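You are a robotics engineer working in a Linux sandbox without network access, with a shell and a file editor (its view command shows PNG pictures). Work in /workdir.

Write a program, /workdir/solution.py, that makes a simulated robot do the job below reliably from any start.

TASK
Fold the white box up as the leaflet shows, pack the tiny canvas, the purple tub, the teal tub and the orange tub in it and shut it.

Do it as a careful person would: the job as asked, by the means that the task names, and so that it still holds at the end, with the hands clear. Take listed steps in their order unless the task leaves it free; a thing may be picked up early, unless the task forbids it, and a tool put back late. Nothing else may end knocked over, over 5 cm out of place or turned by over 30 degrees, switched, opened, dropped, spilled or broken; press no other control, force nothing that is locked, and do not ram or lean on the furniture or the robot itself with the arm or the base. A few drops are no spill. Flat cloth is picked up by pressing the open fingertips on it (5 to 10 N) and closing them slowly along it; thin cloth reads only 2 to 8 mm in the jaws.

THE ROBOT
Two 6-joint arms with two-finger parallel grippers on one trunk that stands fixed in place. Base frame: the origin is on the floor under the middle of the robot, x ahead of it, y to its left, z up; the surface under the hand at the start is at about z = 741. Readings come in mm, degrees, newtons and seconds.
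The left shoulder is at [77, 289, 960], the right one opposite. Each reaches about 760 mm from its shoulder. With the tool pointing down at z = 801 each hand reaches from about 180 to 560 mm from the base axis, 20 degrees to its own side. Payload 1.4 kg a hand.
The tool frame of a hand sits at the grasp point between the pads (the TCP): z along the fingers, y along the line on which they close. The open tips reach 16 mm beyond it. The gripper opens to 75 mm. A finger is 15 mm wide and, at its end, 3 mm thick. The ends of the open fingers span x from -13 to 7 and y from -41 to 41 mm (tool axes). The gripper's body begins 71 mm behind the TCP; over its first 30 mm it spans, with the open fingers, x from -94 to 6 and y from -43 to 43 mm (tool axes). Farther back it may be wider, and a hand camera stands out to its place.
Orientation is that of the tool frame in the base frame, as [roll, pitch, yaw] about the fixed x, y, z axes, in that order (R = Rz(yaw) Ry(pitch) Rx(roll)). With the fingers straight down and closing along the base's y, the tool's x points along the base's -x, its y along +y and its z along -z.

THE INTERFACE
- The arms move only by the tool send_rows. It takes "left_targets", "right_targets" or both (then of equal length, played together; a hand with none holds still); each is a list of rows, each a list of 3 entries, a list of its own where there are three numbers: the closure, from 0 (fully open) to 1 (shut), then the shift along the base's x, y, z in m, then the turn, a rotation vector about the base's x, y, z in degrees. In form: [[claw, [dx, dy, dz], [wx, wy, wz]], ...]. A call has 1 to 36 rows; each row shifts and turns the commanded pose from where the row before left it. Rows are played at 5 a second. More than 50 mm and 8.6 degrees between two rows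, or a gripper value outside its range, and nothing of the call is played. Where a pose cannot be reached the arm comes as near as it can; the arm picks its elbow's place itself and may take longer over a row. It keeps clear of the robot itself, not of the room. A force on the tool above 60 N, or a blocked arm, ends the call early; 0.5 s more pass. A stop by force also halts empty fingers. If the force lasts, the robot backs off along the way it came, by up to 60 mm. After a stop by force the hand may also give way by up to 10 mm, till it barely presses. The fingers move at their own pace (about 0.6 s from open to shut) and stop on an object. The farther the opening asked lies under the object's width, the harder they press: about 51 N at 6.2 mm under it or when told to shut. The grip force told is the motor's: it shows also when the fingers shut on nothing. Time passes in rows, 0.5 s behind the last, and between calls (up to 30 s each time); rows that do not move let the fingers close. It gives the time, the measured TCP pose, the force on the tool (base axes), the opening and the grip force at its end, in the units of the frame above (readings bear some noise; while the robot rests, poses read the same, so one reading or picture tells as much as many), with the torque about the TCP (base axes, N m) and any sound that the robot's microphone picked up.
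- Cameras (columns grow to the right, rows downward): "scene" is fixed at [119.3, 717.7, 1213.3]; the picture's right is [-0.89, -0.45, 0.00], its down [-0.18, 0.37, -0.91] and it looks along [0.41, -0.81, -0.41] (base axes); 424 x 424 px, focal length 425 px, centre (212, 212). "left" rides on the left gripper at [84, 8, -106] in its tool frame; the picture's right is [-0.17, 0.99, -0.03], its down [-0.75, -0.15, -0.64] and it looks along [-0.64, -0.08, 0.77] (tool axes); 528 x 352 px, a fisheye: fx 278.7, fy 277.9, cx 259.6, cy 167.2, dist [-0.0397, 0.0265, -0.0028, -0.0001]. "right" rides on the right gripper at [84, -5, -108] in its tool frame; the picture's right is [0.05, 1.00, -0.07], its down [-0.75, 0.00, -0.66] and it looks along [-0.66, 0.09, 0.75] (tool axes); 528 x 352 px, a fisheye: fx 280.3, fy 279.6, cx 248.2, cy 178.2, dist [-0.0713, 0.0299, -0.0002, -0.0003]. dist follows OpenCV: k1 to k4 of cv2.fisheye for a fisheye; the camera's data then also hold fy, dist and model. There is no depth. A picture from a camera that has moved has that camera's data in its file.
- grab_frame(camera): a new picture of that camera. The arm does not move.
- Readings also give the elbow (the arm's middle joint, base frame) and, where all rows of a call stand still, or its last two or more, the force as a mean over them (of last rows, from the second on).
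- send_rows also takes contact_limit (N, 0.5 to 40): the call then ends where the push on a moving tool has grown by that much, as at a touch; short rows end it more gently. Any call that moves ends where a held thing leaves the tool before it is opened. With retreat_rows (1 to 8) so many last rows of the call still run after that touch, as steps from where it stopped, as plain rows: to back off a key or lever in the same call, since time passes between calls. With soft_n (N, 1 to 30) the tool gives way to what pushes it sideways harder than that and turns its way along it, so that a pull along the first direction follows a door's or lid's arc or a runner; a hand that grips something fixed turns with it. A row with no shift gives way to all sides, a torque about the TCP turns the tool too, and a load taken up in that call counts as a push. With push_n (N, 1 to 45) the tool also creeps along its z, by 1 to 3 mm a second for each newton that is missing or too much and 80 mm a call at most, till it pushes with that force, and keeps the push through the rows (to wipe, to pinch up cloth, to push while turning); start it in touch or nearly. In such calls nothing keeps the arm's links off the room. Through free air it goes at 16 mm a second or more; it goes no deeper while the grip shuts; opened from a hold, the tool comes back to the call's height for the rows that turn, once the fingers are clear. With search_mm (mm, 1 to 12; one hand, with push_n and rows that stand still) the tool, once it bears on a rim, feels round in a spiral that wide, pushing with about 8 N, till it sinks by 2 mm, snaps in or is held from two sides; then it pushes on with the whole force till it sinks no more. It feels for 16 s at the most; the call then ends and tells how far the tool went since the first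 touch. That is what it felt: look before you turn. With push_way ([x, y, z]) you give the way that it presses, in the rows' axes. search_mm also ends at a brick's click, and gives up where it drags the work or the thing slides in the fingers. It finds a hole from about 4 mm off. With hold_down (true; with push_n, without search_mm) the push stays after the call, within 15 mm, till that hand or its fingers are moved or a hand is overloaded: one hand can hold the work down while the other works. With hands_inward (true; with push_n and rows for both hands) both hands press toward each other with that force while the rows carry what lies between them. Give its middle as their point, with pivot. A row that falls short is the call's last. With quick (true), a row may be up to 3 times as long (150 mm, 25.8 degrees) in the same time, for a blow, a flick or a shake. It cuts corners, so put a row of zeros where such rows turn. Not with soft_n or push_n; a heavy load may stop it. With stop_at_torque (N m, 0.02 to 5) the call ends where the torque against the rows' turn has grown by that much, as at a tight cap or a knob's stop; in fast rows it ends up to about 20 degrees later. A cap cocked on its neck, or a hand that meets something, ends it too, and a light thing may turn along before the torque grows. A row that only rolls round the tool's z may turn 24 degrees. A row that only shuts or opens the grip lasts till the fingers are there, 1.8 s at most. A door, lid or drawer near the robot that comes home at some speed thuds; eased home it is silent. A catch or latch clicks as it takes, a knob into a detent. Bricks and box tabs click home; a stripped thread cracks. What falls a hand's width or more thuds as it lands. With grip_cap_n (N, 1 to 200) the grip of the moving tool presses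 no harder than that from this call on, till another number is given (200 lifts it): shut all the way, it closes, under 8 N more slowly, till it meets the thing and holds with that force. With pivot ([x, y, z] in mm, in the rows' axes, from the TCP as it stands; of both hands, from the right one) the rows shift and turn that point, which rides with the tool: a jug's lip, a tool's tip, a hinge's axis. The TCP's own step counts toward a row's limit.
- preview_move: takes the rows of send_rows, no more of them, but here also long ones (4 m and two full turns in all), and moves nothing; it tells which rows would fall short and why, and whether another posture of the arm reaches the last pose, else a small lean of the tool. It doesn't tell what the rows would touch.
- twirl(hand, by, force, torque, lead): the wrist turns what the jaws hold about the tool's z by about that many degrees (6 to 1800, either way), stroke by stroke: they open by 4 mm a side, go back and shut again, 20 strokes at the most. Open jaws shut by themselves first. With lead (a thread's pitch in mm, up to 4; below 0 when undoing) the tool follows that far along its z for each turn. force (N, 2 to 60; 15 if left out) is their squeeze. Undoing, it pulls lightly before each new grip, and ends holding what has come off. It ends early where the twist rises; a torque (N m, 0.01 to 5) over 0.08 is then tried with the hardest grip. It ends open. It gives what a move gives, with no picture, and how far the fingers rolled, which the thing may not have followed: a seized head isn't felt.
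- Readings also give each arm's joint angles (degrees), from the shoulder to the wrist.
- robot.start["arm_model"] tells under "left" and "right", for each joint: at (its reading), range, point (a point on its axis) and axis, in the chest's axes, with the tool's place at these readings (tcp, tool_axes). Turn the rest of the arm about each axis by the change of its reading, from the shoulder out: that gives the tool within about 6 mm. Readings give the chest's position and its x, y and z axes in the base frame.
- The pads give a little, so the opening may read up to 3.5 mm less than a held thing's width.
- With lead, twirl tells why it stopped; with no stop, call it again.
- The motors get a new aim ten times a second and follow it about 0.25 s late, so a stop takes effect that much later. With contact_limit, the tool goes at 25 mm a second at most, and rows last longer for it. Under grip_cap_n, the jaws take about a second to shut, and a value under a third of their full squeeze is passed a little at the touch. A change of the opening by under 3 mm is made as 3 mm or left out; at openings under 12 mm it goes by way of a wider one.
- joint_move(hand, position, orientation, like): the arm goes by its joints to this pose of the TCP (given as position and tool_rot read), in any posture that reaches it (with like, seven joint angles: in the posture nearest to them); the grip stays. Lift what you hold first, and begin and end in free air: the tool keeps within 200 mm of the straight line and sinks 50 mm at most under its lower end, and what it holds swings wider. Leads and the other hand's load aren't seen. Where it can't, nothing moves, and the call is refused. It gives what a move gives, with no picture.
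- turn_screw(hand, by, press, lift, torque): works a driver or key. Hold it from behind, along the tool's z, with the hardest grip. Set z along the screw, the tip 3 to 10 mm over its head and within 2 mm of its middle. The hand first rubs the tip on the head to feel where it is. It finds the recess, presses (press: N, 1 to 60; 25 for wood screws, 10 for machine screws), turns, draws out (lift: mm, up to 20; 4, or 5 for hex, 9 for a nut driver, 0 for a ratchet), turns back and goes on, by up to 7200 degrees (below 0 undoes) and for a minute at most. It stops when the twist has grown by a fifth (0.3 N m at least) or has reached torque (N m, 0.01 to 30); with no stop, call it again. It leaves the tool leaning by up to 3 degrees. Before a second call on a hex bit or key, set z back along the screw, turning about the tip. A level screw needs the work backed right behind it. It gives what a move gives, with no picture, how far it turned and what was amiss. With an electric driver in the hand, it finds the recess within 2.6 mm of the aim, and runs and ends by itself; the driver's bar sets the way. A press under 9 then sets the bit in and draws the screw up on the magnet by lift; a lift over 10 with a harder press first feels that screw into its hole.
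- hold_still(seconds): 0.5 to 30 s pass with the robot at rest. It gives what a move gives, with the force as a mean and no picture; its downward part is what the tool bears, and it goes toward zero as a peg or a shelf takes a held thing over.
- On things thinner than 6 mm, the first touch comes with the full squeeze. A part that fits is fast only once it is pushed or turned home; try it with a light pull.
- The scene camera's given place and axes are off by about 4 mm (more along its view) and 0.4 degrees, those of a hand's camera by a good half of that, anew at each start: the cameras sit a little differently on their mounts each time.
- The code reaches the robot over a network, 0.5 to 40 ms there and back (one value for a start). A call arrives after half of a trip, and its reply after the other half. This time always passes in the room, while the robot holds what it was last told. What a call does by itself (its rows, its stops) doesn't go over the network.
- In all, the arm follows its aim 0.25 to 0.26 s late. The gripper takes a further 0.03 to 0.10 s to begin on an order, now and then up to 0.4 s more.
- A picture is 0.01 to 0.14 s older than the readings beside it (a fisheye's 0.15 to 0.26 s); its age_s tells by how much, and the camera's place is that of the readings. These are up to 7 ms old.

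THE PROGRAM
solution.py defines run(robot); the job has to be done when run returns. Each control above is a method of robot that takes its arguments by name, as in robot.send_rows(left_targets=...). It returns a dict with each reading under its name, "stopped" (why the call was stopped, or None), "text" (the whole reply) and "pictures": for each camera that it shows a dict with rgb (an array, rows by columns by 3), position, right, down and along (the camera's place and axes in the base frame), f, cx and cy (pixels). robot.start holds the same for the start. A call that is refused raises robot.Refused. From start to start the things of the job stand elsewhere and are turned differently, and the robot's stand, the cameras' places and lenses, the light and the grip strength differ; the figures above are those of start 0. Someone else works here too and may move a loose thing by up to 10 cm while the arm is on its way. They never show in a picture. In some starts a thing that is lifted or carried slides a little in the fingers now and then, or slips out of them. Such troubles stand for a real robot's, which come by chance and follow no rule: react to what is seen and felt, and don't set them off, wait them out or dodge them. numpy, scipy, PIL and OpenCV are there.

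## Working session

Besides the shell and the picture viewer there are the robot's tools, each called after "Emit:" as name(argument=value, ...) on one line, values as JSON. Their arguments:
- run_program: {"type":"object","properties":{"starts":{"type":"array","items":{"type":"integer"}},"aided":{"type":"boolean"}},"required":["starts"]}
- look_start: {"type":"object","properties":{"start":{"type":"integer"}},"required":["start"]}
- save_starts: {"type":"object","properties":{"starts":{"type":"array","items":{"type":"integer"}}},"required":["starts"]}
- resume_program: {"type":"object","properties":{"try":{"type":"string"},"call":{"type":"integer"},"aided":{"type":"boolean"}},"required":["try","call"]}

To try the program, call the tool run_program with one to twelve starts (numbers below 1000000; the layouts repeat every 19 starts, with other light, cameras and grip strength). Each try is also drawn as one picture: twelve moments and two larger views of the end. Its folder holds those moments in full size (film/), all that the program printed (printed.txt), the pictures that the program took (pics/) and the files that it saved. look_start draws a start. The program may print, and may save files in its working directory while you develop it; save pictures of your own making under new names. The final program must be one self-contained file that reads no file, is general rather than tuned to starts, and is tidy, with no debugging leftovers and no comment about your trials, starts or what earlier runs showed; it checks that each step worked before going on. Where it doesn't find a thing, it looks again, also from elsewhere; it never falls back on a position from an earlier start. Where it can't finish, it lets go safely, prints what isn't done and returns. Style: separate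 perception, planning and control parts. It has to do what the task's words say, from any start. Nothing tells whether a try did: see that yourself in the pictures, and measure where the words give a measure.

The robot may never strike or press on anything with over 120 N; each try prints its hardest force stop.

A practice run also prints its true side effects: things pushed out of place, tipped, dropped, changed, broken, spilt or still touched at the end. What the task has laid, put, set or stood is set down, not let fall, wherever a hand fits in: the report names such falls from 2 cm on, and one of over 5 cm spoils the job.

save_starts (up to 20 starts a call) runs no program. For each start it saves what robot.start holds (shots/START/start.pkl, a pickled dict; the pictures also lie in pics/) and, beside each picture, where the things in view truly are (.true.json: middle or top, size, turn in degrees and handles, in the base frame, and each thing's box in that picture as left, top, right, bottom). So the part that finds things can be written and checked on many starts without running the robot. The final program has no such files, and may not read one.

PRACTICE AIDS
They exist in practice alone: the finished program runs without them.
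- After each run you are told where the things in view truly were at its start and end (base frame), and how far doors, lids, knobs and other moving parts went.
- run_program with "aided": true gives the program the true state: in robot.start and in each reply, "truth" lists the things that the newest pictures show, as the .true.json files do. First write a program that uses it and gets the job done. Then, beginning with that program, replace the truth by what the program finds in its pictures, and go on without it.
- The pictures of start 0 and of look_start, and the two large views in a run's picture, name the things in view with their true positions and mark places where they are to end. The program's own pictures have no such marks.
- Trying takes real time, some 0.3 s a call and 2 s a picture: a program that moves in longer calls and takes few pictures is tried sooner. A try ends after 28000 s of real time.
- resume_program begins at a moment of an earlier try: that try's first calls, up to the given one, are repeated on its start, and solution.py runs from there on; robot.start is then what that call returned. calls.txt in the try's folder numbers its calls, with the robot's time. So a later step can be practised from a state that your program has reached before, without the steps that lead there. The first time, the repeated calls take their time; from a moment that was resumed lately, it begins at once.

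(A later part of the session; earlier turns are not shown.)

```bash
cd /workdir; cat src/j_job.py
```

```text
# ========================================================================================= the job

TABLE_LEVEL = 741.0  # about; the cameras tell the true height
CAMERAS = (*HANDS, 'scene')


class Worker:
    """The moves and looks that all steps share."""

    def __init__(self, robot):
        self.robot, self.hands, self.world = robot, Hands(robot), World()
        self.arms, self.calibration, self.work = self.hands.arms, None, None

    def view(self, camera):
        return View(camera, self.robot.grab_frame(camera=camera)['pictures'][camera], self.hands)

    def space(self, hand, without=None, **options):
        return Space(self.hands, hand, self.world.obstacles(without), self.world.level, **options)

    def travel(self, hand, goal, rest=1, **options):
        way, room = self.space(hand, **options).way(self.hands.aim(hand), goal)
        if room < -6:
            raise Trouble(f'there is no free way for the {hand} hand')
        self.hands.move(hand, *way, step=45, rest=rest)
        self.hands.hang_free(hand)

    def rest(self, hand):
        goal = rest_pose(self.arms[hand], self.world.level)
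        if norm(goal.p - self.hands.aim(hand).p) > 20:
            self.travel(hand, goal, rest=0)

    def watch(self, hand, target, heading=None, distance=450):
        """Aims a hand's camera at a point, from that hand's own side unless a heading is given."""
        heading = -90 * self.arms[hand].side if heading is None else heading
        self.travel(hand, roomiest(self.space(hand).room, watch_poses(target, heading, distance), 15)[0])

    def survey(self, hand, expected=None, anew=False):
        """Measures the box, as `hand` will meet it. The panels in `expected` have been moved, to about these angles."""
        views, expected = [self.view(camera) for camera in (hand, OTHER[hand], 'scene')], expected or {}
        before, self.world.box = self.world.box, self.world.box.folded(expected)
        found = (not anew and follow_box(views, before, expected)) or search_box(views, self.world.box)
        if not found:
            raise Trouble('the box is not where it was')
        tips = self.hands.pose(hand).p
        slip = found.views[0].p + found.views[0].R @ views[0].R.T @ (tips - views[0].p) - tips
        self.world.box = found.box.moved(found.box.origin - slip * [1, 1, 0], found.box.yaw)
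        return self.world.box

    def hold_down(self, hand, x, y, lean=0.0, gap=0.0):
        """Sets the fingertips on the card and keeps them pressing."""
        box, arm = self.world.box, self.arms[hand]
        hover = tips_at(box.at(x, y, CARD + 6), box.tool(0, lean, -90 * arm.side), gap)
        self.travel(hand, hover)
        self.hands.settle(hand, hover, within=1.5)
        touching = shifted(self.hands.aim(hand), -Z * 6)
        self.hands.move(hand, touching, arm.pressing(touching, -Z * 17), step=5, rest=2)

    def lift_off(self, hand, height=30):
        pose = self.hands.pose(hand)._replace(gap=self.hands.aim(hand).gap)
        self.hands.move(hand, *(shifted(pose, Z * z) for z in (0, 4, 12, height)), grip_cap_n=200)
        self.hands.hang_free(hand)

    def look_from(self, hand, pose):
        """A view from a pose, which also serves the calibration; none if the hand can't get there."""
        space = self.space(hand)
        way, room = space.way(self.hands.aim(hand), pose) if space.room(pose) > 0 else (None, -1)
        if room < 0:
            return []
        with suppress(Trouble):  # a view from where the hand got to serves as well
            self.hands.move(hand, *way, step=45, rest=2)
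        self.hands.hang_free(hand)
        view = self.view(hand)
        self.calibration.add(view)
        return [view]

    def look_round(self):
        """Finds the blank, the table and the things, and learns the errors of the arms."""
        views, self.calibration = [self.view(camera) for camera in CAMERAS], Calibration(self.hands)
        self.calibration.blanks.append(find_blank(views, TABLE_LEVEL))
        for view in views:
            self.calibration.add(view)
        self.world.box = self.calibration.solve()
        for x, y, z, heading, lean in ((380, 110, 200, 0, 15), (340, 170, 170, -90, -10), (420, 150, 170, -130, -10),
                                       (400, 200, 110, -20, 35), (380, 330, 190, -20, 15)):
            for hand, arm in self.arms.items():
                views += self.look_from(hand, Pose(vec(x, y * arm.side, self.world.level + z), tool(heading * arm.side, lean), OPEN))
        for turn, (hand, arm) in product((-50, 40), self.arms.items()):
            middle = self.world.box.at(*MIDDLE)
            self.rest(OTHER[hand])
            poses = watch_poses(middle, arm.azimuth(middle) - turn * arm.side, 330)
            views += self.look_from(hand, roomiest(self.space(hand).room, poses, 15)[0])
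        views.append(self.view('scene'))
        self.calibration.add(views[-1])
        if self.calibration.rests_on(views) < 6 or not self.calibration.rests_on(views[-4:]):
            raise Trouble('the blank is not seen clearly')
        self.world.box = self.calibration.solve()
        for view in views:
            view.locate(self.hands)
        self.world.table = Table(views, self.world.box)
        self.work = work_place(self.world.table)
        for name in THINGS:
            place = find_thing(name, views, self.world.table, self.world.box)
            if place:
                self.world.things[name] = place

    def calibrate(self):
        """Refines the arms' errors in the postures that the folding takes."""
        box = self.world.box
        self.calibration.blanks.append(box)
        for hand, arm in self.arms.items():
            self.rest(OTHER[hand])
            for x, y, z, heading, lean, toward in ((0, 150, 70, 0, 35, -90), (40, 120, 85, -90, 35, 0), (-50, 140, 85, -90, 28, 180),
                                                   (0, 130, 50, -90, 0, 0), (-10, 70, 75, 0, 20, 90), (0, 30, 70, 60, 0, 0)):
                self.look_from(hand, Pose(box.at(x, MIDDLE[1] + y * arm.side, z), box.tool(heading * arm.side, lean, toward * arm.side), OPEN))
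        self.world.box = self.calibration.solve()


class Carrier(Worker):
    """The steps that move the things and the box about."""

    just_found = None

    def search(self, name):
        """Looks all over the table for a thing, from ever new places."""
        views = []
        for x, y in ((560, 130), (420, 300), (380, 40), (620, 330), (420, 480)):
            for hand, arm in self.arms.items():
                target = vec(x, y * arm.side, self.world.level)
                self.rest(OTHER[hand])
                self.watch(hand, target, arm.azimuth(target), 300)
                views.append(self.view(hand))
            views.append(self.view('scene'))
            place = find_thing(name, views, self.world.table, self.world.box)
            if place:
                self.world.things[name], self.just_found = place, name
                return
        raise Trouble(f'the {name} is nowhere to be seen')

    def spot(self, name, hand):
        """Where a hand's camera sees a thing, near the place that it is thought to have; or None."""
        was, view = self.world.things[name], self.view(hand)
        now, score = match_thing(name, [view], self.world.table, self.world.box, was.p)
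        sight = now.p + Z * SIZES[name][2] - view.p
        away, doubt = unit(sight * [1, 1, 0]), 5 * norm(sight[:2]) / abs(sight[2])  # a flat view tells distance poorly
        return now._replace(p=now.p - away * 0.7 * np.clip((now.p - was.p) @ away, -doubt, doubt)) if score > (0.5 if name == CANVAS else 0.3) else None

    def plan(self, name, goals, holds=HOLDS):
        spaces = {hand: self.space(hand, name, alone=True) for hand in HANDS}
        return plan_carry(spaces, name, self.world.things[name], goals, holds)

    def carry(self, plan):
        """Picks a thing up and sets it down. If it has gone or slips, finds it anew and leaves it at that."""
        _, name, hand, take, put, goal = plan
        hands, things, was = self.hands, self.world.things, self.world.things[name]
        self.rest(OTHER[hand])
        self.travel(hand, backed(take), rest=2, without=name)
        # The white canvas on the white card can't be told from one side; a search just before has seen it from many.
        now, self.just_found = self.spot(name, hand) or (was if name == self.just_found else None), None
        if now is None:
            return self.search(name)
        things[name], shift, turn = now, (now.p - was.p) * [1, 1, 0], wrap(now.yaw - was.yaw, 180) * (name == CANVAS)
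        if norm(shift) > 16 or abs(turn) > 12:
            return
        take = shifted(turned(take, was.p, Z * turn), shift)
        take = next(pose for pose in [take, *between(take, plan.take, 2)] if self.arms[hand].reaches(pose))
        for pose in (backed(take, 35), take):
            hands.approach(hand, pose)
        hands.grip(hand, 0, rest=5, grip_cap_n=18)
        if self.holds(hand):
            load = np.r_[(things[name].p + Z * 18 - take.p) @ take.R, SIZES[name][0] / 2 + 2]
            hands.move(hand, lifted(take)._replace(gap=0), step=12)
            try:
                self.travel(hand, shifted(put, Z * 16)._replace(gap=0), without=name, load=load)
            except Trouble:
                put, goal = take, things[name]
                self.travel(hand, shifted(put, Z * 16)._replace(gap=0), without=name, load=load)
        arrived = self.holds(hand)
        for z in (8, 0) if arrived else ():
            hands.approach(hand, shifted(put, Z * z)._replace(gap=0))
            arrived, things[name] = self.holds(hand), goal
        hands.grip(hand, min(hands.read(hand).gap + 14, OPEN), grip_cap_n=200)
        hands.move(hand, backed(hands.aim(hand), 70), step=25)
        hands.grip(hand, OPEN)
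        now = self.spot(name, hand)
        if now is None and not arrived:
            return self.search(name)
        things[name] = now or goal

    def holds(self, hand):
        return self.hands.read(hand).gap > 12

    def is_parked(self, name, parking):
        place = self.world.things[name]
        obstacles = np.vstack([self.world.obstacles(name), self.work.folded(OPEN_TRAY).points()[::2]])
        spaces = {hand: Space(self.hands, hand, obstacles[obstacles[:, 2] > self.world.level + 8], self.world.level, alone=True) for hand in HANDS}
        return parking.allows(name, place) and plan_carry(spaces, name, place, [self.slot(name, self.work)], HOLDS[:3])

    def slot(self, name, box):
        return Place(box.at(*SLOTS[name], CARD), box.yaw)

    def make_room(self):
        """Brings the things out of the box's way and into easy reach."""
        for name in THINGS:
            if name not in self.world.things:
                self.search(name)
        parking = Parking(self.world, self.work, list(self.arms.values()))
        for _ in range(12):
            waiting = [name for name in THINGS if not self.is_parked(name, parking)]
            if not waiting:
                return
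            plans = [self.plan(name, parking.places(name)) for name in waiting]
            if not any(plans):
                plans = [self.plan(name, parking.places(name, relay=True)) for name in waiting]
            if not any(plans):
                break
            self.carry(min(filter(None, plans), key=lambda plan: plan.cost))
        raise Trouble(f'the {waiting[0]} could not be moved')

    def draw_toward(self, goal):
        """Takes the box by a side wall and draws it toward a place."""
        hands, spaces = self.hands, {hand: self.space(hand, alone=True) for hand in HANDS}
        (hand, wall, take, draw, leave, drawn), _ = roomiest(
            lambda way: min(map(spaces[way.hand].freedom, [backed(way.take[0]), *way.take, *way.draw, way.leave, backed(way.leave)])),
            drawings(self.world.box, goal), 12)
        self.rest(OTHER[hand])
        self.travel(hand, backed(take[0], 35))
        hands.approach(hand, take[0])
        extra = hands.aim(hand).p - take[0].p
        hands.move(hand, *(shifted(pose, extra) for pose in take), step=8, rest=2, grip_cap_n=200)
        hands.move(hand, *draw, step=15, rest=1)
        hands.settle(hand, draw[-1], within=2)
        hands.move(hand, leave, step=8, rest=1)
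        hands.move(hand, backed(leave, 35))
        hands.grip(hand, OPEN)
        self.world.box = drawn
        self.watch(OTHER[hand], drawn.origin)
        self.survey(hand, {} if drawn.is_locked() else {wall: drawn.angles[wall]})

    def misplacement(self):
        box = self.world.box
        return norm(box.origin - self.work.origin) + 2.5 * abs(wrap(box.yaw - self.work.yaw))

    def draw_box(self, within=24):
        """Draws the box to its work place."""
        for attempt in range(6):
            if self.misplacement() < within + 4 * attempt:
                return
            self.draw_toward(self.work)
        raise Trouble('the box could not be drawn to its work place')

    def take_stock(self):
        """Looks the box over from both sides, and draws it back if the work has shifted it."""
        for _ in range(2):
            for hand in HANDS:
                self.watch(hand, self.world.box.at(*MIDDLE))
            self.survey('left')
            if self.misplacement() < 22:
                return
            self.draw_box(16)

    def is_packed(self, name):
        x, y, _ = self.world.box.local(foot_outline(name, self.world.things[name])).T
        return abs(x).max() < 77 and -75 < y.min() and y.max() < 64

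    def check_contents(self):
        """Looks into the box from above, and finds anew any tub that isn't there."""
        box = self.world.box
        self.rest('right')
        self.travel('left', Pose(box.at(0, 60, 150), box.tool(-90, -10), OPEN), rest=2)
        places = {name: self.spot(name, 'left') for name in LID_TINTS}
        for name, place in places.items():
            if place is None:
                self.search(name)

    def pack(self):
        self.take_stock()
        for _ in range(12):
            if all(map(self.is_packed, THINGS)):
                self.check_contents()
            name = next((name for name in THINGS if not self.is_packed(name)), None)
            if name is None:
                return
            plan = (self.plan(name, [self.slot(name, self.world.box)])
                    or self.plan(name, Parking(self.world, self.world.box, list(self.arms.values())).places(name)))
            if plan is None:
                break
            self.carry(plan)
        raise Trouble(f'the {name} could not be put into the box')


class Folder(Carrier):
    """The steps that fold the card."""

    tried = ()

    def opening(self, name):
        angles = self.world.box.angles
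        return angles[name] + (angles['inner'] if name == 'top' else 0)

    def land(self, astride, flat, tilt=0.0):
        """Sets the pinning tip down, and aims deeper if the soft arm does not press hard enough."""
        hands, hand = self.hands, astride.stance.hand
< truncated lines 305-367 >
... upright; any farther, and its ears are bent back."""
        hands, arm, side = self.hands, self.arms['left'], PANELS[name].outward[0]
        for goal in (152, 157, 161, 165):
            box = self.world.box
            if box.angles[name] >= 85:
                return

            def pushing(angle, force):
                return arm.pressing(side_pose(box, name, angle), box.R @ vec(-side * sin(angle), 0, cos(angle)) * 3 - Z * force)

            outside = shifted(side_pose(box, name, 50), box.R[:, 0] * side * 12)
            self.travel('left', arm.raised(outside, 35))
            hands.approach('left', outside)
            hands.move('left', *(pushing(angle, 0) for angle in np.linspace(65, goal, 10)), rest=1)
            force = 0.0
            while force < 30 and (missing := goal - side_angle(box, hands.pose('left')) + max(force - 12, 0) / 3) > 1:
                force += np.clip(missing / 3, 1.5, 4)
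                hands.move('left', pushing(goal, force), rest=1)
            hands.grip('left', 0, rest=8)
            hands.move('left', *(side_pose(box, name, angle) for angle in np.linspace(goal, 65, 11)), step=8)
            hands.rise('left', 45)
            hands.grip('left', OPEN)
            self.survey('left', {name: 88, name.replace('side', 'front ear'): -10, name.replace('side', 'back ear'): -10})
        if self.world.box.angles[name] < 82:
            raise Trouble(f'the {name} does not stay upright')

    def stance(self, names, hands):
        """The best stance for one of some panels; after a failure, rather a new one."""
        spaces = {(name, hand): self.space(hand, name, alone=True) for name, hand in product(names, hands)}
        best = max(stances(names, hands), key=lambda stance: ease(spaces[stance[:2]], self.world, stance) - 15 * self.tried.count(stance))
        self.tried += (best,)
        return best

    def bare_edge(self, name):
        """Shifts the box if the table's edge lies just beyond that of a flat panel on its near side."""
        for _ in range(3):
            box = self.world.box
            width = ledge(self.world.table, box, name)
            if box.angles[name] >= FLAT or snag(width) < 0:
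                return
            x = min(box.origin[0] - width + vec(-12, 24), key=lambda x: abs(x - self.work.origin[0]))
            self.draw_toward(box.moved((x, *self.work.origin[1:]), self.work.yaw))

    def fold_first_side(self):
        """Folds up whichever side wall is easiest to get at where the blank lies, as a handle."""
        box = self.world.box
        stance = self.stance([name for name in SIDES if box.angles[name] > FLAT] or SIDES, HANDS)
        self.rest(stance.hand)
        self.watch(OTHER[stance.hand], box.hinge(stance.name)[0])
        self.crease(stance, 145, 7 + Astride(self.space(stance.hand, stance.name), box, stance, 19).most_lean() / 3)

    def fold_sides(self):
        self.bare_edge('near side')
        for name in reversed(SIDES):
            if self.opening(name) < 60:
                self.watch('right', self.world.box.origin)
                self.crease(self.stance([name], ['left']), 145, 60)
        self.take_stock()
        self.hold_down('right', 0, -165, 25)
        for name in SIDES:
            self.press_side(name)
        self.lift_off('right')

    def fold_ear(self, name, hand, goal, enough):
        """Takes an ear by its upper edge and swings it far in, so that it comes to rest square to its wall."""
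        hands, arm, wall = self.hands, self.arms[hand], PANELS[name].parent
        for more in (0, 5, 9, 9, None):
            box = self.world.box
            start = box.angles[name]
            if start >= enough:
                return
            if more is None:
                raise Trouble(f'the {name} does not stay folded in')
            angles = [angle for angle in np.linspace(start, goal + more, 30) if arm.reaches(ear_pose(arm, box, name, 0, {name: angle}, angle), 2)]
            angles = list(dropwhile(lambda angle: not arm.reaches(ear_pose(arm, box, name, 0, {}, angle), 3), angles))
            if not angles:
                raise Trouble(f'the {name} is out of reach')
            around = ear_pose(arm, box, name, 50, {}, angles[0])
            self.travel(hand, arm.raised(around, 30))
            hands.approach(hand, around)
            hands.grip(hand, 0, rest=3, grip_cap_n=200)
            held = 0.2 < hands.read(hand).gap < 6
            if held:
                hands.move(hand, *(ear_pose(arm, box, name, 0, {name: angle, wall: 89}, angle) for angle in angles[::-2][::-1]), rest=8)
                hands.move(hand, *(ear_pose(arm, box, name, 0, {name: angle, wall: 89}) for angle in np.linspace(angles[-1], 97, 5)))
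            hands.grip(hand, 30)
            hands.rise(hand, 35)
            hands.grip(hand, OPEN)
            self.survey(hand, {wall: 86, name: 87 if held else start})

    def fold_back_ears(self):
        self.take_stock()
        self.hold_down('left', 0, 140, gap=70)
        for name in ('far back ear', 'near back ear'):
            self.fold_ear(name, 'right', 165, 85)
        self.lift_off('left')

    def fold_front_ears(self):
        self.take_stock()
        self.hold_down('right', 0, -165, 25)
        self.crease(stances(['top'], ['left'])[0], 46, 9)
        for name in ('far front ear', 'near front ear'):
            self.fold_ear(name, 'left', 158, 80)
        self.lift_off('right')

    def push_along(self, hand, x, stations, bias, other=None):
        """Leads a fingertip through stations over the front wall (left hand) or the back wall (right hand).

        `bias` is what has to be added to the soft arm's aim; it is kept up to date.
        """
        box, arm = self.world.box, self.arms[hand]
        for station in stations:
            goal, tip = at_station(box, arm.side, x, station)
            aim = arm.pressing(shifted(goal, bias), box.R @ vec(0, *station[5:]), goal.p + goal.R @ tip + bias)
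            self.hands.move_both({hand: [aim], **({OTHER[hand]: [other]} if other else {})}, step=10, rest=1)
            pose = self.hands.pose(hand)
            bias[:] = np.clip(bias + 0.6 * (goal.p - pose.p + (goal.R - pose.R) @ tip), -8, 8)
            if self.hands.force(hand)[2] > 25:
                raise Trouble('the card has jammed')

    def fold_front(self):
        """Pushes the front wall up, rolls its hem over the ears and presses the tabs into their slots."""
        hands, x = self.hands, -52
        self.take_stock()
        self.hold_down('right', -10, -38, 15)
        self.crease(stances(['top'], ['left'])[0], 46, 6)
        box = self.survey('left')
        y, z = beyond_wall(1, 0, self.opening('top'), 50)
        outside, under = (tips_at(box.at(x, y + ahead, max(z - 11, 5)), box.tool(0, 40, -90), 0) for ahead in (20, 0))
        self.travel('left', shifted(outside, Z * 8))
        hands.approach('left', outside)
        hands.move('left', shifted(hands.aim('left'), under.p - outside.p), step=8)
        self.push_along('left', x, ROLLING, np.zeros(3))

        def pinch(height, lean, gap):
            return with_tip(box.at(x, 77.5, height), box.tool(0, lean, 180), gap)

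        lean = next((lean for lean in (25, 22, 19) if self.arms['left'].reaches(pinch(28, lean, 13), 3)), 16)
        hands.move('left', pinch(30, 0, 13), pinch(28, lean, 13), step=8, rest=1)
        hands.clicks = 0
        hands.grip('left', 0, rest=5, grip_cap_n=7)
        for height in (10, 3, -3, -9, -15):
            if hands.clicks < 2 and hands.force('left')[2] < 40:
                hands.move('left', pinch(height, lean, 0), step=4, rest=2)
        hands.move('left', pinch(28, lean, 0), step=8)
        hands.grip('left', 40, grip_cap_n=200)
        hands.rise('left', 65)
        self.lift_off('right')
        if hands.clicks < 2:
            raise Trouble('the tabs of the front wall did not click home')
        self.world.box = box.folded(LOCKED)

    def fold_lid_flaps(self):
        self.take_stock()
        self.watch('left', self.world.box.at(0, -210, 0))
        self.crease(stances(['flap'], ['right'])[0], 117, 50)
        self.take_stock()
        self.bare_edge('near wing')
        for name in WINGS:
            self.watch('left', self.world.box.at(0, -210, 0))
            self.crease(self.stance([name], ['right']), 165, 85)

    def raise_back(self):
        """Folds the back wall up by one of the lid's wings, with the left hand holding the tray."""
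        self.take_stock()
        hands, box, (left, right) = self.hands, self.world.box, self.arms.values()
        holding = tips_at(box.at(-60, 77.4, 30), box.tool(0, 22, 180), 30)
        self.travel('left', shifted(holding, Z * 35))
        hands.approach('left', holding)
        hands.grip('left', 0, rest=2, grip_cap_n=30)
        holding = shifted(hands.aim('left'), -Z * 4)
        around = wing_pose(box, box.angles['back'], box.angles['lid'])._replace(gap=40)
        self.travel('right', backed(around, 55))
        hands.approach('right', around)
        hands.grip('right', 0, rest=3, grip_cap_n=200)
        for back, lid, force in RAISING:
            push, crease = box.R @ vec(0, sin(back), cos(back) - 0.3) * force, box.folded({'back': back}).on('back', (-83, -131.7, 0))
            hands.move_both({'left': [left.pressing(holding, -push * [1, 1, 0])], 'right': [right.pressing(wing_pose(box, back, lid), push, crease)]},
                            step=10, turn=4, rest=10 * (back > 90))
        hands.grip('right', 40)
        hands.move('right', backed(hands.aim('right'), 55))
        hands.grip('right', OPEN)
        hands.grip('left', 30)
        hands.rise('left', 45)
        self.watch('left', box.origin)
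        if self.survey('right', {'back': 33, 'lid': -2}).lid_slope() < 12:
            raise Trouble('the back wall does not stay raised')

    def reach_under_lid(self):
        box = self.world.box
        _, y, z = box.local(box.folded({'back': min(box.angles['back'], 35), 'lid': min(box.angles['lid'], 0)}).on('lid', (0, -284, 0)))
        outside, under = (tips_at(box.at(0, y + ahead, max(0.75 * z - 15, 6)), box.tool(0, 48, 90), 0) for ahead in (-35, 25))
        self.travel('right', outside)
        self.hands.move('right', under)

    def swing_lid(self, bias):
        """The right hand swings the lid over the tray, while the left one backs the box."""
        self.watch('right', self.world.box.at(*MIDDLE))
        self.travel('left', in_front(self.world.box, 110, 55))
        self.hands.approach('left', in_front(self.survey('left'), 84, 42))
        self.reach_under_lid()
        self.push_along('right', 0, SWINGING, bias)

    def lid_lag(self, station, flap, bias):
        """Takes the left hand back and the right one to a station, and measures how far the lid is behind it."""
        self.hands.move('left', in_front(self.world.box, 100, 56), in_front(self.world.box, 128, 50), step=15)
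        self.push_along('right', 0, [station], bias)
        expected = {'back': 89, 'lid': station[1] - 2}
        self.world.box = self.world.box.folded({**expected, **dict.fromkeys(WINGS, 89), 'flap': flap})
        return sum(station[:2]) - self.survey('left', expected).lid_slope()

    def tuck_flap(self, bias):
        """Lowers the lid while the left hand bends its flap in. Gives how far the lid then lags the right hand."""
        lag = np.clip(self.lid_lag(TUCKING[0], 58, bias), -4, 10)
        hands, box = self.hands, self.world.box
        hands.move('left', at_flap(box, 55, 25), at_flap(box, 85), step=10, rest=1)
        hands.approach('left', at_flap(box, 105))
        extra = hands.aim('left').p - at_flap(box, 105).p
        for station, guide in zip(ahead_by(lag, TUCKING), GUIDING):
            self.push_along('right', 0, [station], bias, shifted(in_front(box, *guide), extra))
        return self.lid_lag(TUCKING[-1], 90, bias)

    def shut(self):
        """Swings the lid over, tucks its flap in, presses it down and sees that it stays."""
        hands, bias = self.hands, np.zeros(3)
        self.swing_lid(bias)
        for _ in range(3):
            lag = self.tuck_flap(bias)
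            if lag < 8:
                break
        else:
            self.push_along('right', 0, [TUCKING[0], *reversed(SWINGING[-4:])], bias)
            raise Trouble('the flap does not go in')
        self.push_along('right', 0, ahead_by(np.clip(lag, 0, 5), CLOSING), bias)
        hands.move('right', hands.aim('right'), rest=25)
        hands.grip('right', OPEN)
        self.lift_off('right', 90)
        self.world.box = self.world.box.folded(dict.fromkeys(NAMES[1:], 90.0))
        for hand in HANDS:
            self.watch(hand, self.world.box.origin, distance=380)
        if not shows_shut([self.view(hand) for hand in HANDS], self.world.box):
            raise Trouble('the lid does not stay shut')


class Job(Folder):
    """The steps in their order, each tried again after a mishap."""

    TRIES = 4

    def steps(self):
        return [self.look_round, self.make_room, self.fold_first_side, self.draw_box, self.calibrate, self.fold_sides, self.fold_back_ears,
                self.fold_front_ears, self.fold_front, self.fold_lid_flaps, self.raise_back, self.pack, self.shut]

    def let_go(self):
        """Ends all pressing and holding, and backs the hands off the work."""
        hands = self.hands
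        for hand, arm in self.arms.items():
            pose = hands.pose(hand)._replace(gap=hands.aim(hand).gap)
            with suppress(Trouble):
                hands.move(hand, pose, step=8)
            with suppress(Trouble):
                hands.grip(hand, min(hands.read(hand).gap + 25, OPEN), grip_cap_n=200)
                if pose.p[2] < TABLE_LEVEL + 130:
                    out = backed(hands.aim(hand), 60)
                    hands.move(hand, out if arm.reaches(out) else arm.raised(hands.aim(hand), 60), step=12)
                hands.hang_free(hand)

    def recover(self, attempt):
        """Lets go and looks the box over, from other places at each attempt."""
        self.let_go()
        if self.work:
            for hand, arm in self.arms.items():
                self.watch(hand, self.world.box.at(*MIDDLE), (20 * attempt - 110) * arm.side)
            self.survey('left', anew=True)

    def attempt(self, step):
        """Whether a step could be done."""
        for attempt in range(self.TRIES):
            try:
                if attempt:
                    self.recover(attempt)
                step()
                return True
            except Trouble as trouble:
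                print(f'{title(step)}: {trouble}')
        return False


def title(step):
    return step.__name__.replace('_', ' ')


def run(robot):
    job = Job(robot)
    steps = job.steps()
    while steps and job.attempt(steps[0]):
        del steps[0]
    if steps:
        job.let_go()
        print('Not done:', ', '.join(map(title, steps)))
    else:
        print('The box is folded, packed and shut.')
```

```bash
cd /workdir; sed -n 300,370p src/j_job.py; cat src/i_folds.py
```

```text
        return angles[name] + (angles['inner'] if name == 'top' else 0)

    def land(self, astride, flat, tilt=0.0):
        """Sets the pinning tip down, and aims deeper if the soft arm does not press hard enough."""
        hands, hand = self.hands, astride.stance.hand
        hands.approach(hand, shifted(astride.landing(flat, 0, tilt), Z * 6))
        touching = shifted(hands.aim(hand), -Z * (7 + astride.stance.slant / 10))
        hands.move(hand, touching, astride.landing(flat, PIN_FORCE, tilt), step=5, rest=1)
        missing = PIN_FORCE - hands.force(hand)[2]
        if missing > 3:
            astride.pin[2] -= min(missing / 3.5, 4)
            hands.move(hand, astride.landing(flat, PIN_FORCE, tilt), rest=1)

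    def catch(self, astride, tilt):
        """Closes the jaws on a flat panel's cut edge, and gives their gap. It is the outer tip that should slide."""
        hands, hand, least = self.hands, astride.stance.hand, astride.width + astride.inset - 1.5
        for _ in range(6):
            self.land(astride, True, tilt)
            landed = hands.pose(hand)
            hands.move(hand, astride.catching(tilt), step=2, rest=5, grip_cap_n=2 * EDGE_FORCE)
            closed = hands.pose(hand)
            if closed.gap > least:
                return closed.gap
            outer_slid = (tip_of(landed) - tip_of(closed)) @ astride.outward + (landed.gap - closed.gap) / 2
            if closed.gap > least - 4:  # the edge is caught, but the pin has slid onto the panel itself
                astride.pin, tilt = astride.pin - astride.outward * 3, tilt + 0.3
            elif outer_slid < 8:
                astride.pin, tilt = astride.pin - astride.outward * 2, tilt + 1.3
            else:  # the outer tip has passed over the edge
                astride.pin, tilt = astride.pin + astride.outward * 1.5, tilt - 1.3
            self.lift_off(hand, 12)
        raise Trouble(f'the edge of the {astride.stance.name} could not be caught')

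    def crease(self, stance, goal, enough):
        """Folds a panel one-handed, toward `goal` degrees, till it rests at `enough`."""
        name, hand, width = stance.name, stance.hand, WIDTHS[stance.name]
        hands, space, moving = self.hands, self.space(hand, name), 'inner' if name == 'top' else name
        origin = self.world.box.origin
        for attempt in range(8):
            angle = self.opening(name)
            if angle >= enough:
                return
            if norm(self.world.box.origin - origin) > 65:
                raise Trouble('the box has slid away under the hand')
            flat = angle < FLAT
            inset = -3.0 * (name == 'top') if flat else min(width + 3, 70 - width * cos(angle))
            if attempt == 0:
                self.travel(hand, shifted(Astride(space, self.world.box, stance, inset).landing(flat), Z * 12))
                self.survey(hand)
            astride = Astride(space, self.world.box, stance, inset)
            if flat:
                gap = self.catch(astride, (-1.5, -0.3, -2.7)[attempt % 3])
                reached = 40 if name == 'top' else max(astride.most_lean([width]), 40)
                prying = Astride(space, self.world.box, stance, max(gap - width, inset))
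                prying.pin[2] = astride.pin[2]
                over, back = prying.pry(reached)
            else:
                self.land(astride, False)
                over, back, reached = astride.stroke(angle, goal, np.interp(angle, (65, 80), (25, 33)))
            # A quick roll would lift the pin.
            hands.move(hand, over[0], *over, turn=2.5, rest=10 if reached > 150 else 1, grip_cap_n=EDGE_FORCE)
            hands.move(hand, *back, turn=4, grip_cap_n=200)
            hands.hang_free(hand)
            self.survey(hand, {moving: springs_back_to(reached - 8)})
        raise Trouble(f'the {name} does not stay folded')

    def press_side(self, name):
        """Presses a side wall so far over that it comes to rest upright; any farther, and its ears are bent back."""
        hands, arm, side = self.hands, self.arms['left'], PANELS[name].outward[0]
        for goal in (152, 157, 161, 165):
            box = self.world.box


# ================================================================================ planning: folding

PIN_FORCE = 20.0
EASED = 13.0  # the pin's force on the way back, when the arm's lag adds to it
EDGE_FORCE = 12.0  # of the jaws on a panel's cut edge: less than the pin's friction
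# A panel that one hand folds alone, that hand, which way it faces along the crease, where on the crease,
# and how far it slants along the crease, for reach.
Stance = namedtuple('Stance', 'name hand facing along slant')
ALONG = {'far side': (0, 45, -45), 'near side': (0, 45, -45), 'top': (-35,), 'far wing': (16,), 'near wing': (-16,), 'flap': (0,)}


class Astride:
    """One fingertip pins the card down, `inset` behind a crease, while the other finger takes the panel up and over."""

    def __init__(self, space, box, stance, inset):
        self.space, self.inset, self.stance, self.width = space, inset, stance, WIDTHS[stance.name]
        crease, axis = box.hinge(stance.name)
        self.outward = unit(np.cross(Z, axis))
        self.pin = vec(*(crease + axis * stance.along - self.outward * (inset + FINGER_END))[:2], box.origin[2] + CARD)

    def pose(self, lean, gap, force=0.0, share=0.0, squeeze=0.0, back=0.0):
        """The hand rolled about its pinning tip; `share` of its force bears on the other tip."""
        azimuth, across = atan2(self.outward[1], self.outward[0]), self.outward * cos(lean) + Z * sin(lean)
        R = tool(azimuth + self.stance.facing, lean, azimuth) @ rot_y(-self.stance.slant)
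        corner = R @ vec(min(self.stance.slant, 6.5), 0, TIP_REACH)
        pose = Pose(self.pin + across * (FINGER_END + gap / 2 - back) - corner, R, gap - squeeze)
        return self.space.arm.pressing(pose, -Z * force, self.pin + across * gap * share) if force else pose

    def landing(self, flat, force=0.0, tilt=0.0):
        """Both fingertips down, well to either side of a panel that lies flat: as they close, the hand levels itself."""
        return self.pose(tilt, self.width + self.inset + 16, force, 0.5, back=7) if flat else self.pose(0, OPEN, force)

    def catching(self, tilt):
        return self.pose(tilt, self.width + self.inset, PIN_FORCE, 0.5, squeeze=8)

    def leaving(self, gap):
        return [self.pose(3, gap, EASED), self.pose(3, gap, 1), shifted(self.pose(3, gap), Z * 11)]

    def polar(self, angle, radius):
        """The distance and elevation, from the pin, of a point on the panel's outer face."""
        out = self.inset + FINGER_END + radius * cos(angle) + CARD / 2 * sin(angle)
        up = radius * sin(angle) - CARD / 2 * (1 + cos(angle))
        return np.hypot(out, up), atan2(up, out)

    def pry(self, top):
        """The ways up and back down for a panel that lies flat, held by its cut edge alone."""
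        gap = self.width + self.inset
        return ([self.pose(lean, gap - self.inset * (1 - cos(lean)), PIN_FORCE, squeeze=8) for lean in np.linspace(0, top, 7)],
                [self.pose(top, gap + 8, EASED), self.pose(top * 0.6, gap + 10, EASED), *self.leaving(gap + 10)])

    def most_lean(self, gaps=(30, OPEN)):
        def is_free(lean, gap):
            pose, pressing = self.pose(lean, gap), self.pose(lean, gap, PIN_FORCE)
            return min(self.space.freedom(pose), self.space.freedom(pressing)) > 20 and self.space.clearance(pose) > 0

        return next((lean for lean in range(56, 28, -4) if all(is_free(lean, gap) for gap in gaps)), 28)

    def stroke(self, start, goal, force):
        """The ways over and back for a panel that stands open, and the angle that it gets to."""
        most_lean = self.most_lean()
        height = self.polar(start, self.width)[0] * sin(self.polar(start, self.width)[1])
        over, reached, lean, gap = [], start, 0.0, 70.0
        for angle in np.arange(start, min(goal, 150), 6.0):
            distance, elevation = self.polar(angle, self.width)
            depth = min(height - np.clip((angle - max(start, 50)) / 3.5, 0, np.clip(height - 10, 0, 9)), distance)
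            roll = elevation - np.degrees(np.arcsin(depth / distance))
            if (roll > most_lean and angle < most_lean + 50) or angle > 90 + min(roll, most_lean):
                break  # the edge would stick on the pad, or has left it
            reached, lean = angle, min(roll, most_lean)
            gap = distance * cos(elevation - lean) - FINGER_END
            over.append(self.pose(lean, gap, PIN_FORCE, squeeze=np.clip((60 + lean - angle) / 4, 0, 5)))
        if 84 + lean < reached < goal:  # the panel lies along the finger, whose tip now pushes it on
            radius = (self.inset + FINGER_END) * sin(max(lean, 8))
            for angle in np.linspace(reached, goal, 5)[1:]:
                distance, lean = self.polar(angle, radius)
                reached, gap = angle, distance - FINGER_END
                over.append(self.pose(lean, gap, force, (angle - 90) / 230))
        back = np.linspace((max(lean, 30), min(gap + 4, OPEN)), (20, OPEN), 6)
        return over, [self.pose(*step, EASED) for step in back] + self.leaving(OPEN), reached


def stances(names, hands):
    return [Stance(name, hand, 90 * (PANELS[name].outward[0] or 1) * (1 if hand == 'right' else -1), along, slant)
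            for name, hand, slant in product(names, hands, (0, 12, 24)) for along in ALONG[name]]


def ease(space, world, stance):
    """How well a stance suits: it leaves room, lets the hand roll far and is plain."""
    prying, stroking = (Astride(space, world.box, stance, inset) for inset in (0, 19))
    poses = [shifted(prying.landing(True, 0, -4), Z * 10), prying.pose(40, 60), prying.pose(40, 60, PIN_FORCE), *prying.leaving(62),
             shifted(stroking.landing(False), Z * 70)]
    room = min(world.table.inside(prying.pin) - 10, *map(space.fit, poses))
    if world.box.angles[stance.name] < FLAT:
        room = min(room, 5 - snag(ledge(world.table, world.box, stance.name, stance.along)) * 3)
    return 0.5 * min(room, 40) + 5 * min(room, 10) + 1.5 * min(stroking.most_lean(), 48) - 0.4 * stance.slant - 0.05 * abs(stance.along)


def springs_back_to(angle):
    return 0.58 * (angle - 12)


def side_pose(box, name, angle):
    """Shut fingertips on the outer face of a side wall."""
    side = PANELS[name].outward[0]
    point = box.at(side * (86 + 42 * cos(angle) + 4 * sin(angle)), 25, CARD / 2 + 42 * sin(angle) - cos(angle))
    return tips_at(point, box.tool(-90, 8, 0), 0)


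def side_angle(box, pose):
    """How far a side wall is folded under shut fingertips."""
    x, _, z = box.local(tip_of(pose))
    return atan2(z - CARD, abs(x) + FINGER_END - 86)


def ear_pose(arm, box, name, gap, angles, least=0.0):
    """The fingers on either side of an ear's upper edge, turned as if it stood at `least` degrees or more."""
    side, end = np.sign(PANELS[name].pivot[:2])
    box = box.folded(angles)
    R = box.tool(side * end * (max(box.angles[name], least) - 90))
    return arm.raised(Pose(box.on(name, (side * 136.8, end * 110, CARD / 2)), R, gap), 0)


def wing_pose(box, back, lid):
    """The fingers shut on the near wing, close to the lid's crease."""
    at = box.folded({'back': back, 'lid': lid}).on('near wing', (-105, -180, CARD / 2))
    return Pose(at, box.R @ rot_x(-back - lid) @ tool(90, 30), 0)


def in_front(box, y, z):
    """The left hand's open fingertips, pointing at the box from the front."""
    return with_tip(box.at(0, y, z), box.tool(-90, 52), 60)


def at_flap(box, angle, off=4):
    _, y, z = box.local(box.folded({'flap': angle}).on('flap', (0, -304, 0)))
    return in_front(box, y + off, z - 4)


def beyond_wall(end, wall, panel, radius):
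    """The y and z of a fingertip on the panel that follows the front wall (`end` 1) or the back wall (-1)."""
    slope, top = wall + panel, 4.6 * (end > 0)
    return vec(end * (79.7 + 52 * cos(wall) + top * cos(wall + 12) + radius * cos(slope) + 2 * sin(slope)),
               CARD / 2 + 52 * sin(wall) + top * sin(wall + 12) + radius * sin(slope) - cos(slope))


def at_station(box, end, x, station):
    """The pose of the hand at one of the stations below, and its leading fingertip in the tool's axes."""
    wall, panel, radius, lean, gap = station[:5]
    R, tip = box.tool(0, lean, -90 * end), vec(0, -end * (gap + FINGER_END) / 2, TIP_REACH)
    return Pose(box.at(x, *beyond_wall(end, wall, panel, radius)) - R @ tip, R, gap), tip


def ahead_by(lag, stations):
    return [(wall, panel + lag, *rest) for wall, panel, *rest in stations]


# The angles of the back wall and the lid while a wing leads them, and the force on the crease between them.
RAISING = [(25, -12, 1.5), (50, -25, 3), (72, -38, 4.5), (92, -52, 6), (70, -30, 2.5), (45, -5, 0), (24, 16, -1.5), (33, 0, 0)]
# Stations of a fingertip that pushes a wall up and the panel beyond it over: their two angles, the tip's
# distance from the crease, the tool's lean, the fingers' gap, and the push along the box's y and z.
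ROLLING = [(3, 55, 31, 40, 0, -2, 0.5), (25, 52, 33, 40, 0, -1.5, 0.3), (50, 52, 33, 35, 0, -1.7, 0),
           (72, 52, 33, 25, 30, -1.5, -0.8), (88, 52, 33, 15, 55, -1.3, -1.3), (90, 60, 33, 5, 55, -1.3, -2.5),
           (90, 68, 33, 0, 55, -1, -3), (90, 77, 33, 0, 55, -0.5, -3), (90, 88, 33, 0, 55, -0.3, -3.5),
           (90, 100, 33, 0, 50, 0, -3.5), (90, 112, 33, 0, 45, 0.3, -3.5), (90, 125, 33, 0, 36, 0.5, -4),
           (90, 140, 33, 0, 26, 0.5, -3)]
# A fingertip does not slide toward a crease: the lid is bent first, and then taken anew close to the back wall.
SWINGING = [(45, 8, 122, 48, 0, 0.4, 0.3), (60, 18, 124, 48, 0, 0.5, 0.1), (75, 30, 126, 48, 0, 0.6, -0.1),
            (88, 44, 128, 48, 0, 0.6, -0.5), (65, 30, 128, 48, 0, 0, 0), (40, 15, 125, 48, 0, 0, 0), (30, 5, 90, 48, 0, 0, 0),
            (38, 10, 55, 48, 40, 0, 0), (60, 26, 53, 45, 56, 1, 0), (80, 40, 50, 45, 56, 1.3, -1), (90, 50, 47, 45, 54, 1.5, -2)]
# From here on the lower fingertip backs the back wall.
TUCKING = [(90, 58, 46, 45, 54, 1.2, -2), (90, 66, 46, 39, 53, 2, -2.5), (90, 73, 46, 33, 52, 2, -2.5),
           (90, 79, 46, 28, 51, 2, -3), (90, 84, 46, 24, 50, 2, -3)]
GUIDING = [(59, 110), (64, 91), (67, 73), (71, 61)]  # the y and z of the left fingertips on the flap meanwhile
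CLOSING = [(90, 88, 46, 21, 49, 1, -4), (90, 90, 46, 19, 48, 1, -5)]
```

```bash
cd /workdir/dev; W=600 ./F 79
```

```text
== 40
fold_back_ears #212 t380 | s76 370,63/-1 | s79 362,66/-5 fs=86 fbe=83 | s82 356,66/-8 fs=84 fbe=87 | #249 ['stopped in row 1 (left hand): the force on the tool passed its limit at 60 N (the readings are from after the stop); the commanded pose is now the measured one'] | !! fold back ears: a move ended early: stopped in row 1 (left hand): the force on the tool passed its limit at 60 N (the readings are from after the stop); the commanded pose is now the measured one fold_ear:1884 grip:466 send:533 | SEARCHBOX | s85 352,68/-10 nbe=-16(+32) | s88 352,68/-10 nbe=-16(+32) | draw l fs 370,65 lean 0
fold_lid_flaps #388 t691 | s121 365,66/-1 | * flap r 0 0 52 | s124 365,66/-1 | s127 365,65/-1 flap=29 | s130 365,66/-1 flap=61 | s133 365,66/-1 | * nw r -16 0 48 | s136 365,66/-1 | s139 364,66/-0 nw=28 | #438 ['stopped in row 26 (right hand): the force on the tool passed its limit at 70 N (the readings are from after the stop); the commanded pose is now the measured one'] | !! fold lid flaps: a move ended early: stopped in row 26 (right hand): the force on the tool passed its limit at 70 N (the readings are from after the stop); the commanded pose is now the measured one crease:1797 move:453 m
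shut #598 t1044 | s181 376,74/-2 | s184 376,76/-2 back=90 lid=59 | SEARCHBOX | s187 376,122/-1 e-4,7 back=87 lid=78 flap=103(-7) | SEARCHBOX | s190 375,172/-1 back=87 lid=78(+3) flap=102(-36) | !! shut: the left hand cannot reach [377. 286. 830.] tuck_flap:2019 move:453 move_both:457 motor_poses:503 | SEARCHBOX | s193 376,173/-1 | from 374,358,948 joint,other,body,obst 9,356,184,99 8,357,197,99 1,360,214,99 -11,366,234,99 | to 377,297,816 joint,other,body,obst -3,364,156,26 -3,357,158,40 -3,351,166,65 -3,347,178,93 | !! shut: there is no free way for the left hand swing_lid:2002 travel:1462 | 
GAVE UP
== 41
fold_first_side #86 t172 | * fs r 0 0 48 | s28 329,-56/18 | !! fold first side: the edge of the far side could not be caught crease:1788 catch:1768 | SEARCHBOX | s31 326,-57/19 | * fs l -45 0 56 | s34 326,-57/19 | !! fold first side: the edge of the far side could not be caught crease:1788 catch:1768 | SEARCHBOX | s37 322,-58/20 | * fs r 45 0 48 | s40 322,-58/20 | !! fold first side: the edge of the far side could not be caught crease:1788 catch:1768 | SEARCHBOX | s43 318,-60/20 | * fs l 0 12 56 | s46 318,-60/20 | !! fold first side: the edge of the far side could not be caught crease:1788 cat
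GAVE UP
== 42
pack #492 t835 | s149 378,61/-0 | SEARCH tiny canvas | tiny r12 552,-342>402,32 c1 off 156,-168,-2 | tiny r0 560,-136>402,32 c0 off 1,-6,0 | purp l24 600,211>408,93 c2 off 2,7,0 e1,-6 | teal r0 579,-244>344,93 c0 off -1,-1,0 | oran r0 454,-392>332,33 c0 off -3,-3,0
== 43
fold_sides #143 t265 | * ns l 45 12 44 | s49 389,66/2 | catch20 | s52 388,67/2 ns=-0 | catch24 | s55 388,68/3 ns=5 | !! fold sides: the edge of the near side could not be caught crease:1788 catch:1768 | SEARCHBOX | s58 391,67/3 | * ns l 0 12 44 | s61 391,67/3 | catch27 | s64 394,69/2 ns=17 | s67 400,70/2 ns=30 | s70 400,70/2 ns=39 | s73 400,70/2 ns=73 | * fs l -45 0 56 | s76 400,70/2 | s79 400,70/2 fs=73 | s82 400,70/2 | @141 | @145 | @147 | @148 | @150 | @152 | s85 400,70/2 fs=90 ffe=-13 fbe=-13 | @144 | @147 | @148 | @150 | @151 | @152 | s88 400,70/2 ns=90 nfe=-12 nbe=-13 
fold_lid_flaps #495 t820 | s121 388,70/3 | * flap r 0 0 52 | s124 388,70/3 | s127 388,69/3 flap=17 | s130 387,74/3 flap=54 | s133 387,74/3 | * nw r -16 24 44 | s136 387,74/3 | !! fold lid flaps: the edge of the near wing could not be caught crease:1788 catch:1768 | SEARCHBOX | s139 387,74/3 | s142 387,74/3 | * flap r 0 0 52 | s145 387,74/3 | * nw r -16 12 44 | s148 387,75/3 | catch16 | s151 386,75/3 nw=14 | s154 386,75/3 nw=40 | s157 386,75/4 nw=90 | * fw r 16 0 56 | s160 386,75/4 | s163 391,75/4 fw=7(+3) | s166 376,77/3 fw=19 | s169 377,78/3 fw=87 
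pack #700 t1151 | s178 376,75/3 | SEARCH tiny canvas | tiny r24 612,-194>404,47 c2 off 175,-328,-2 | tiny r12 578,-282>404,47 c1 off 2,-1,0 | purp l24 622,169>406,109 c2 off 0,5,0 e3,-5 | teal l24 599,54>342,105 c2 off 6,-6,0 | oran l0 558,261>334,44 c1 off -3,-1,0
== 45
look_round #0 t0 | !! look round: the blank is not seen clearly | !! look round: the blank is not seen clearly | !! look round: the blank is not seen clearly | !! look round: the blank is not seen clearly
GAVE UP
== 49
make_room #36 t67 | SEARCH orange tub | tiny r0 520,-331>480,-388 c0 off -1,1,0 | purp l0 560,151>564,224 c1 off 0,1,0 | teal r0 564,-136>576,-244 c2 off 0,1,0
== 50
== 52
== 55
fold_lid_flaps #377 t636 | s108 367,60/2 | * flap r 0 0 52 | s111 367,60/2 | s114 368,63/2 flap=28 | s117 368,63/2 flap=60 | s120 368,63/2 | * nw r -16 12 48 | s123 368,63/2 | s126 371,64/2 nw=22 | s129 370,64/2 nw=82 | s132 370,64/2 nw=82 | s135 370,64/2 nw=82 | s138 370,64/2 nw=82 | s141 369,64/2 nw=82 | s144 368,64/3 nw=82 | s147 368,64/3 nw=82 | !! fold lid flaps: the near wing does not stay folded crease:1801 | SEARCHBOX | s150 368,64/3 | s153 368,64/3 | * flap r 0 0 52 | s156 368,64/3 | * nw r -16 0 44 | s159 368,64/3 | s162 368,64/3 nw=82 | s165 367,64/3 nw=82 | s168 367,64/3 nw=82 | s1
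== 56
```

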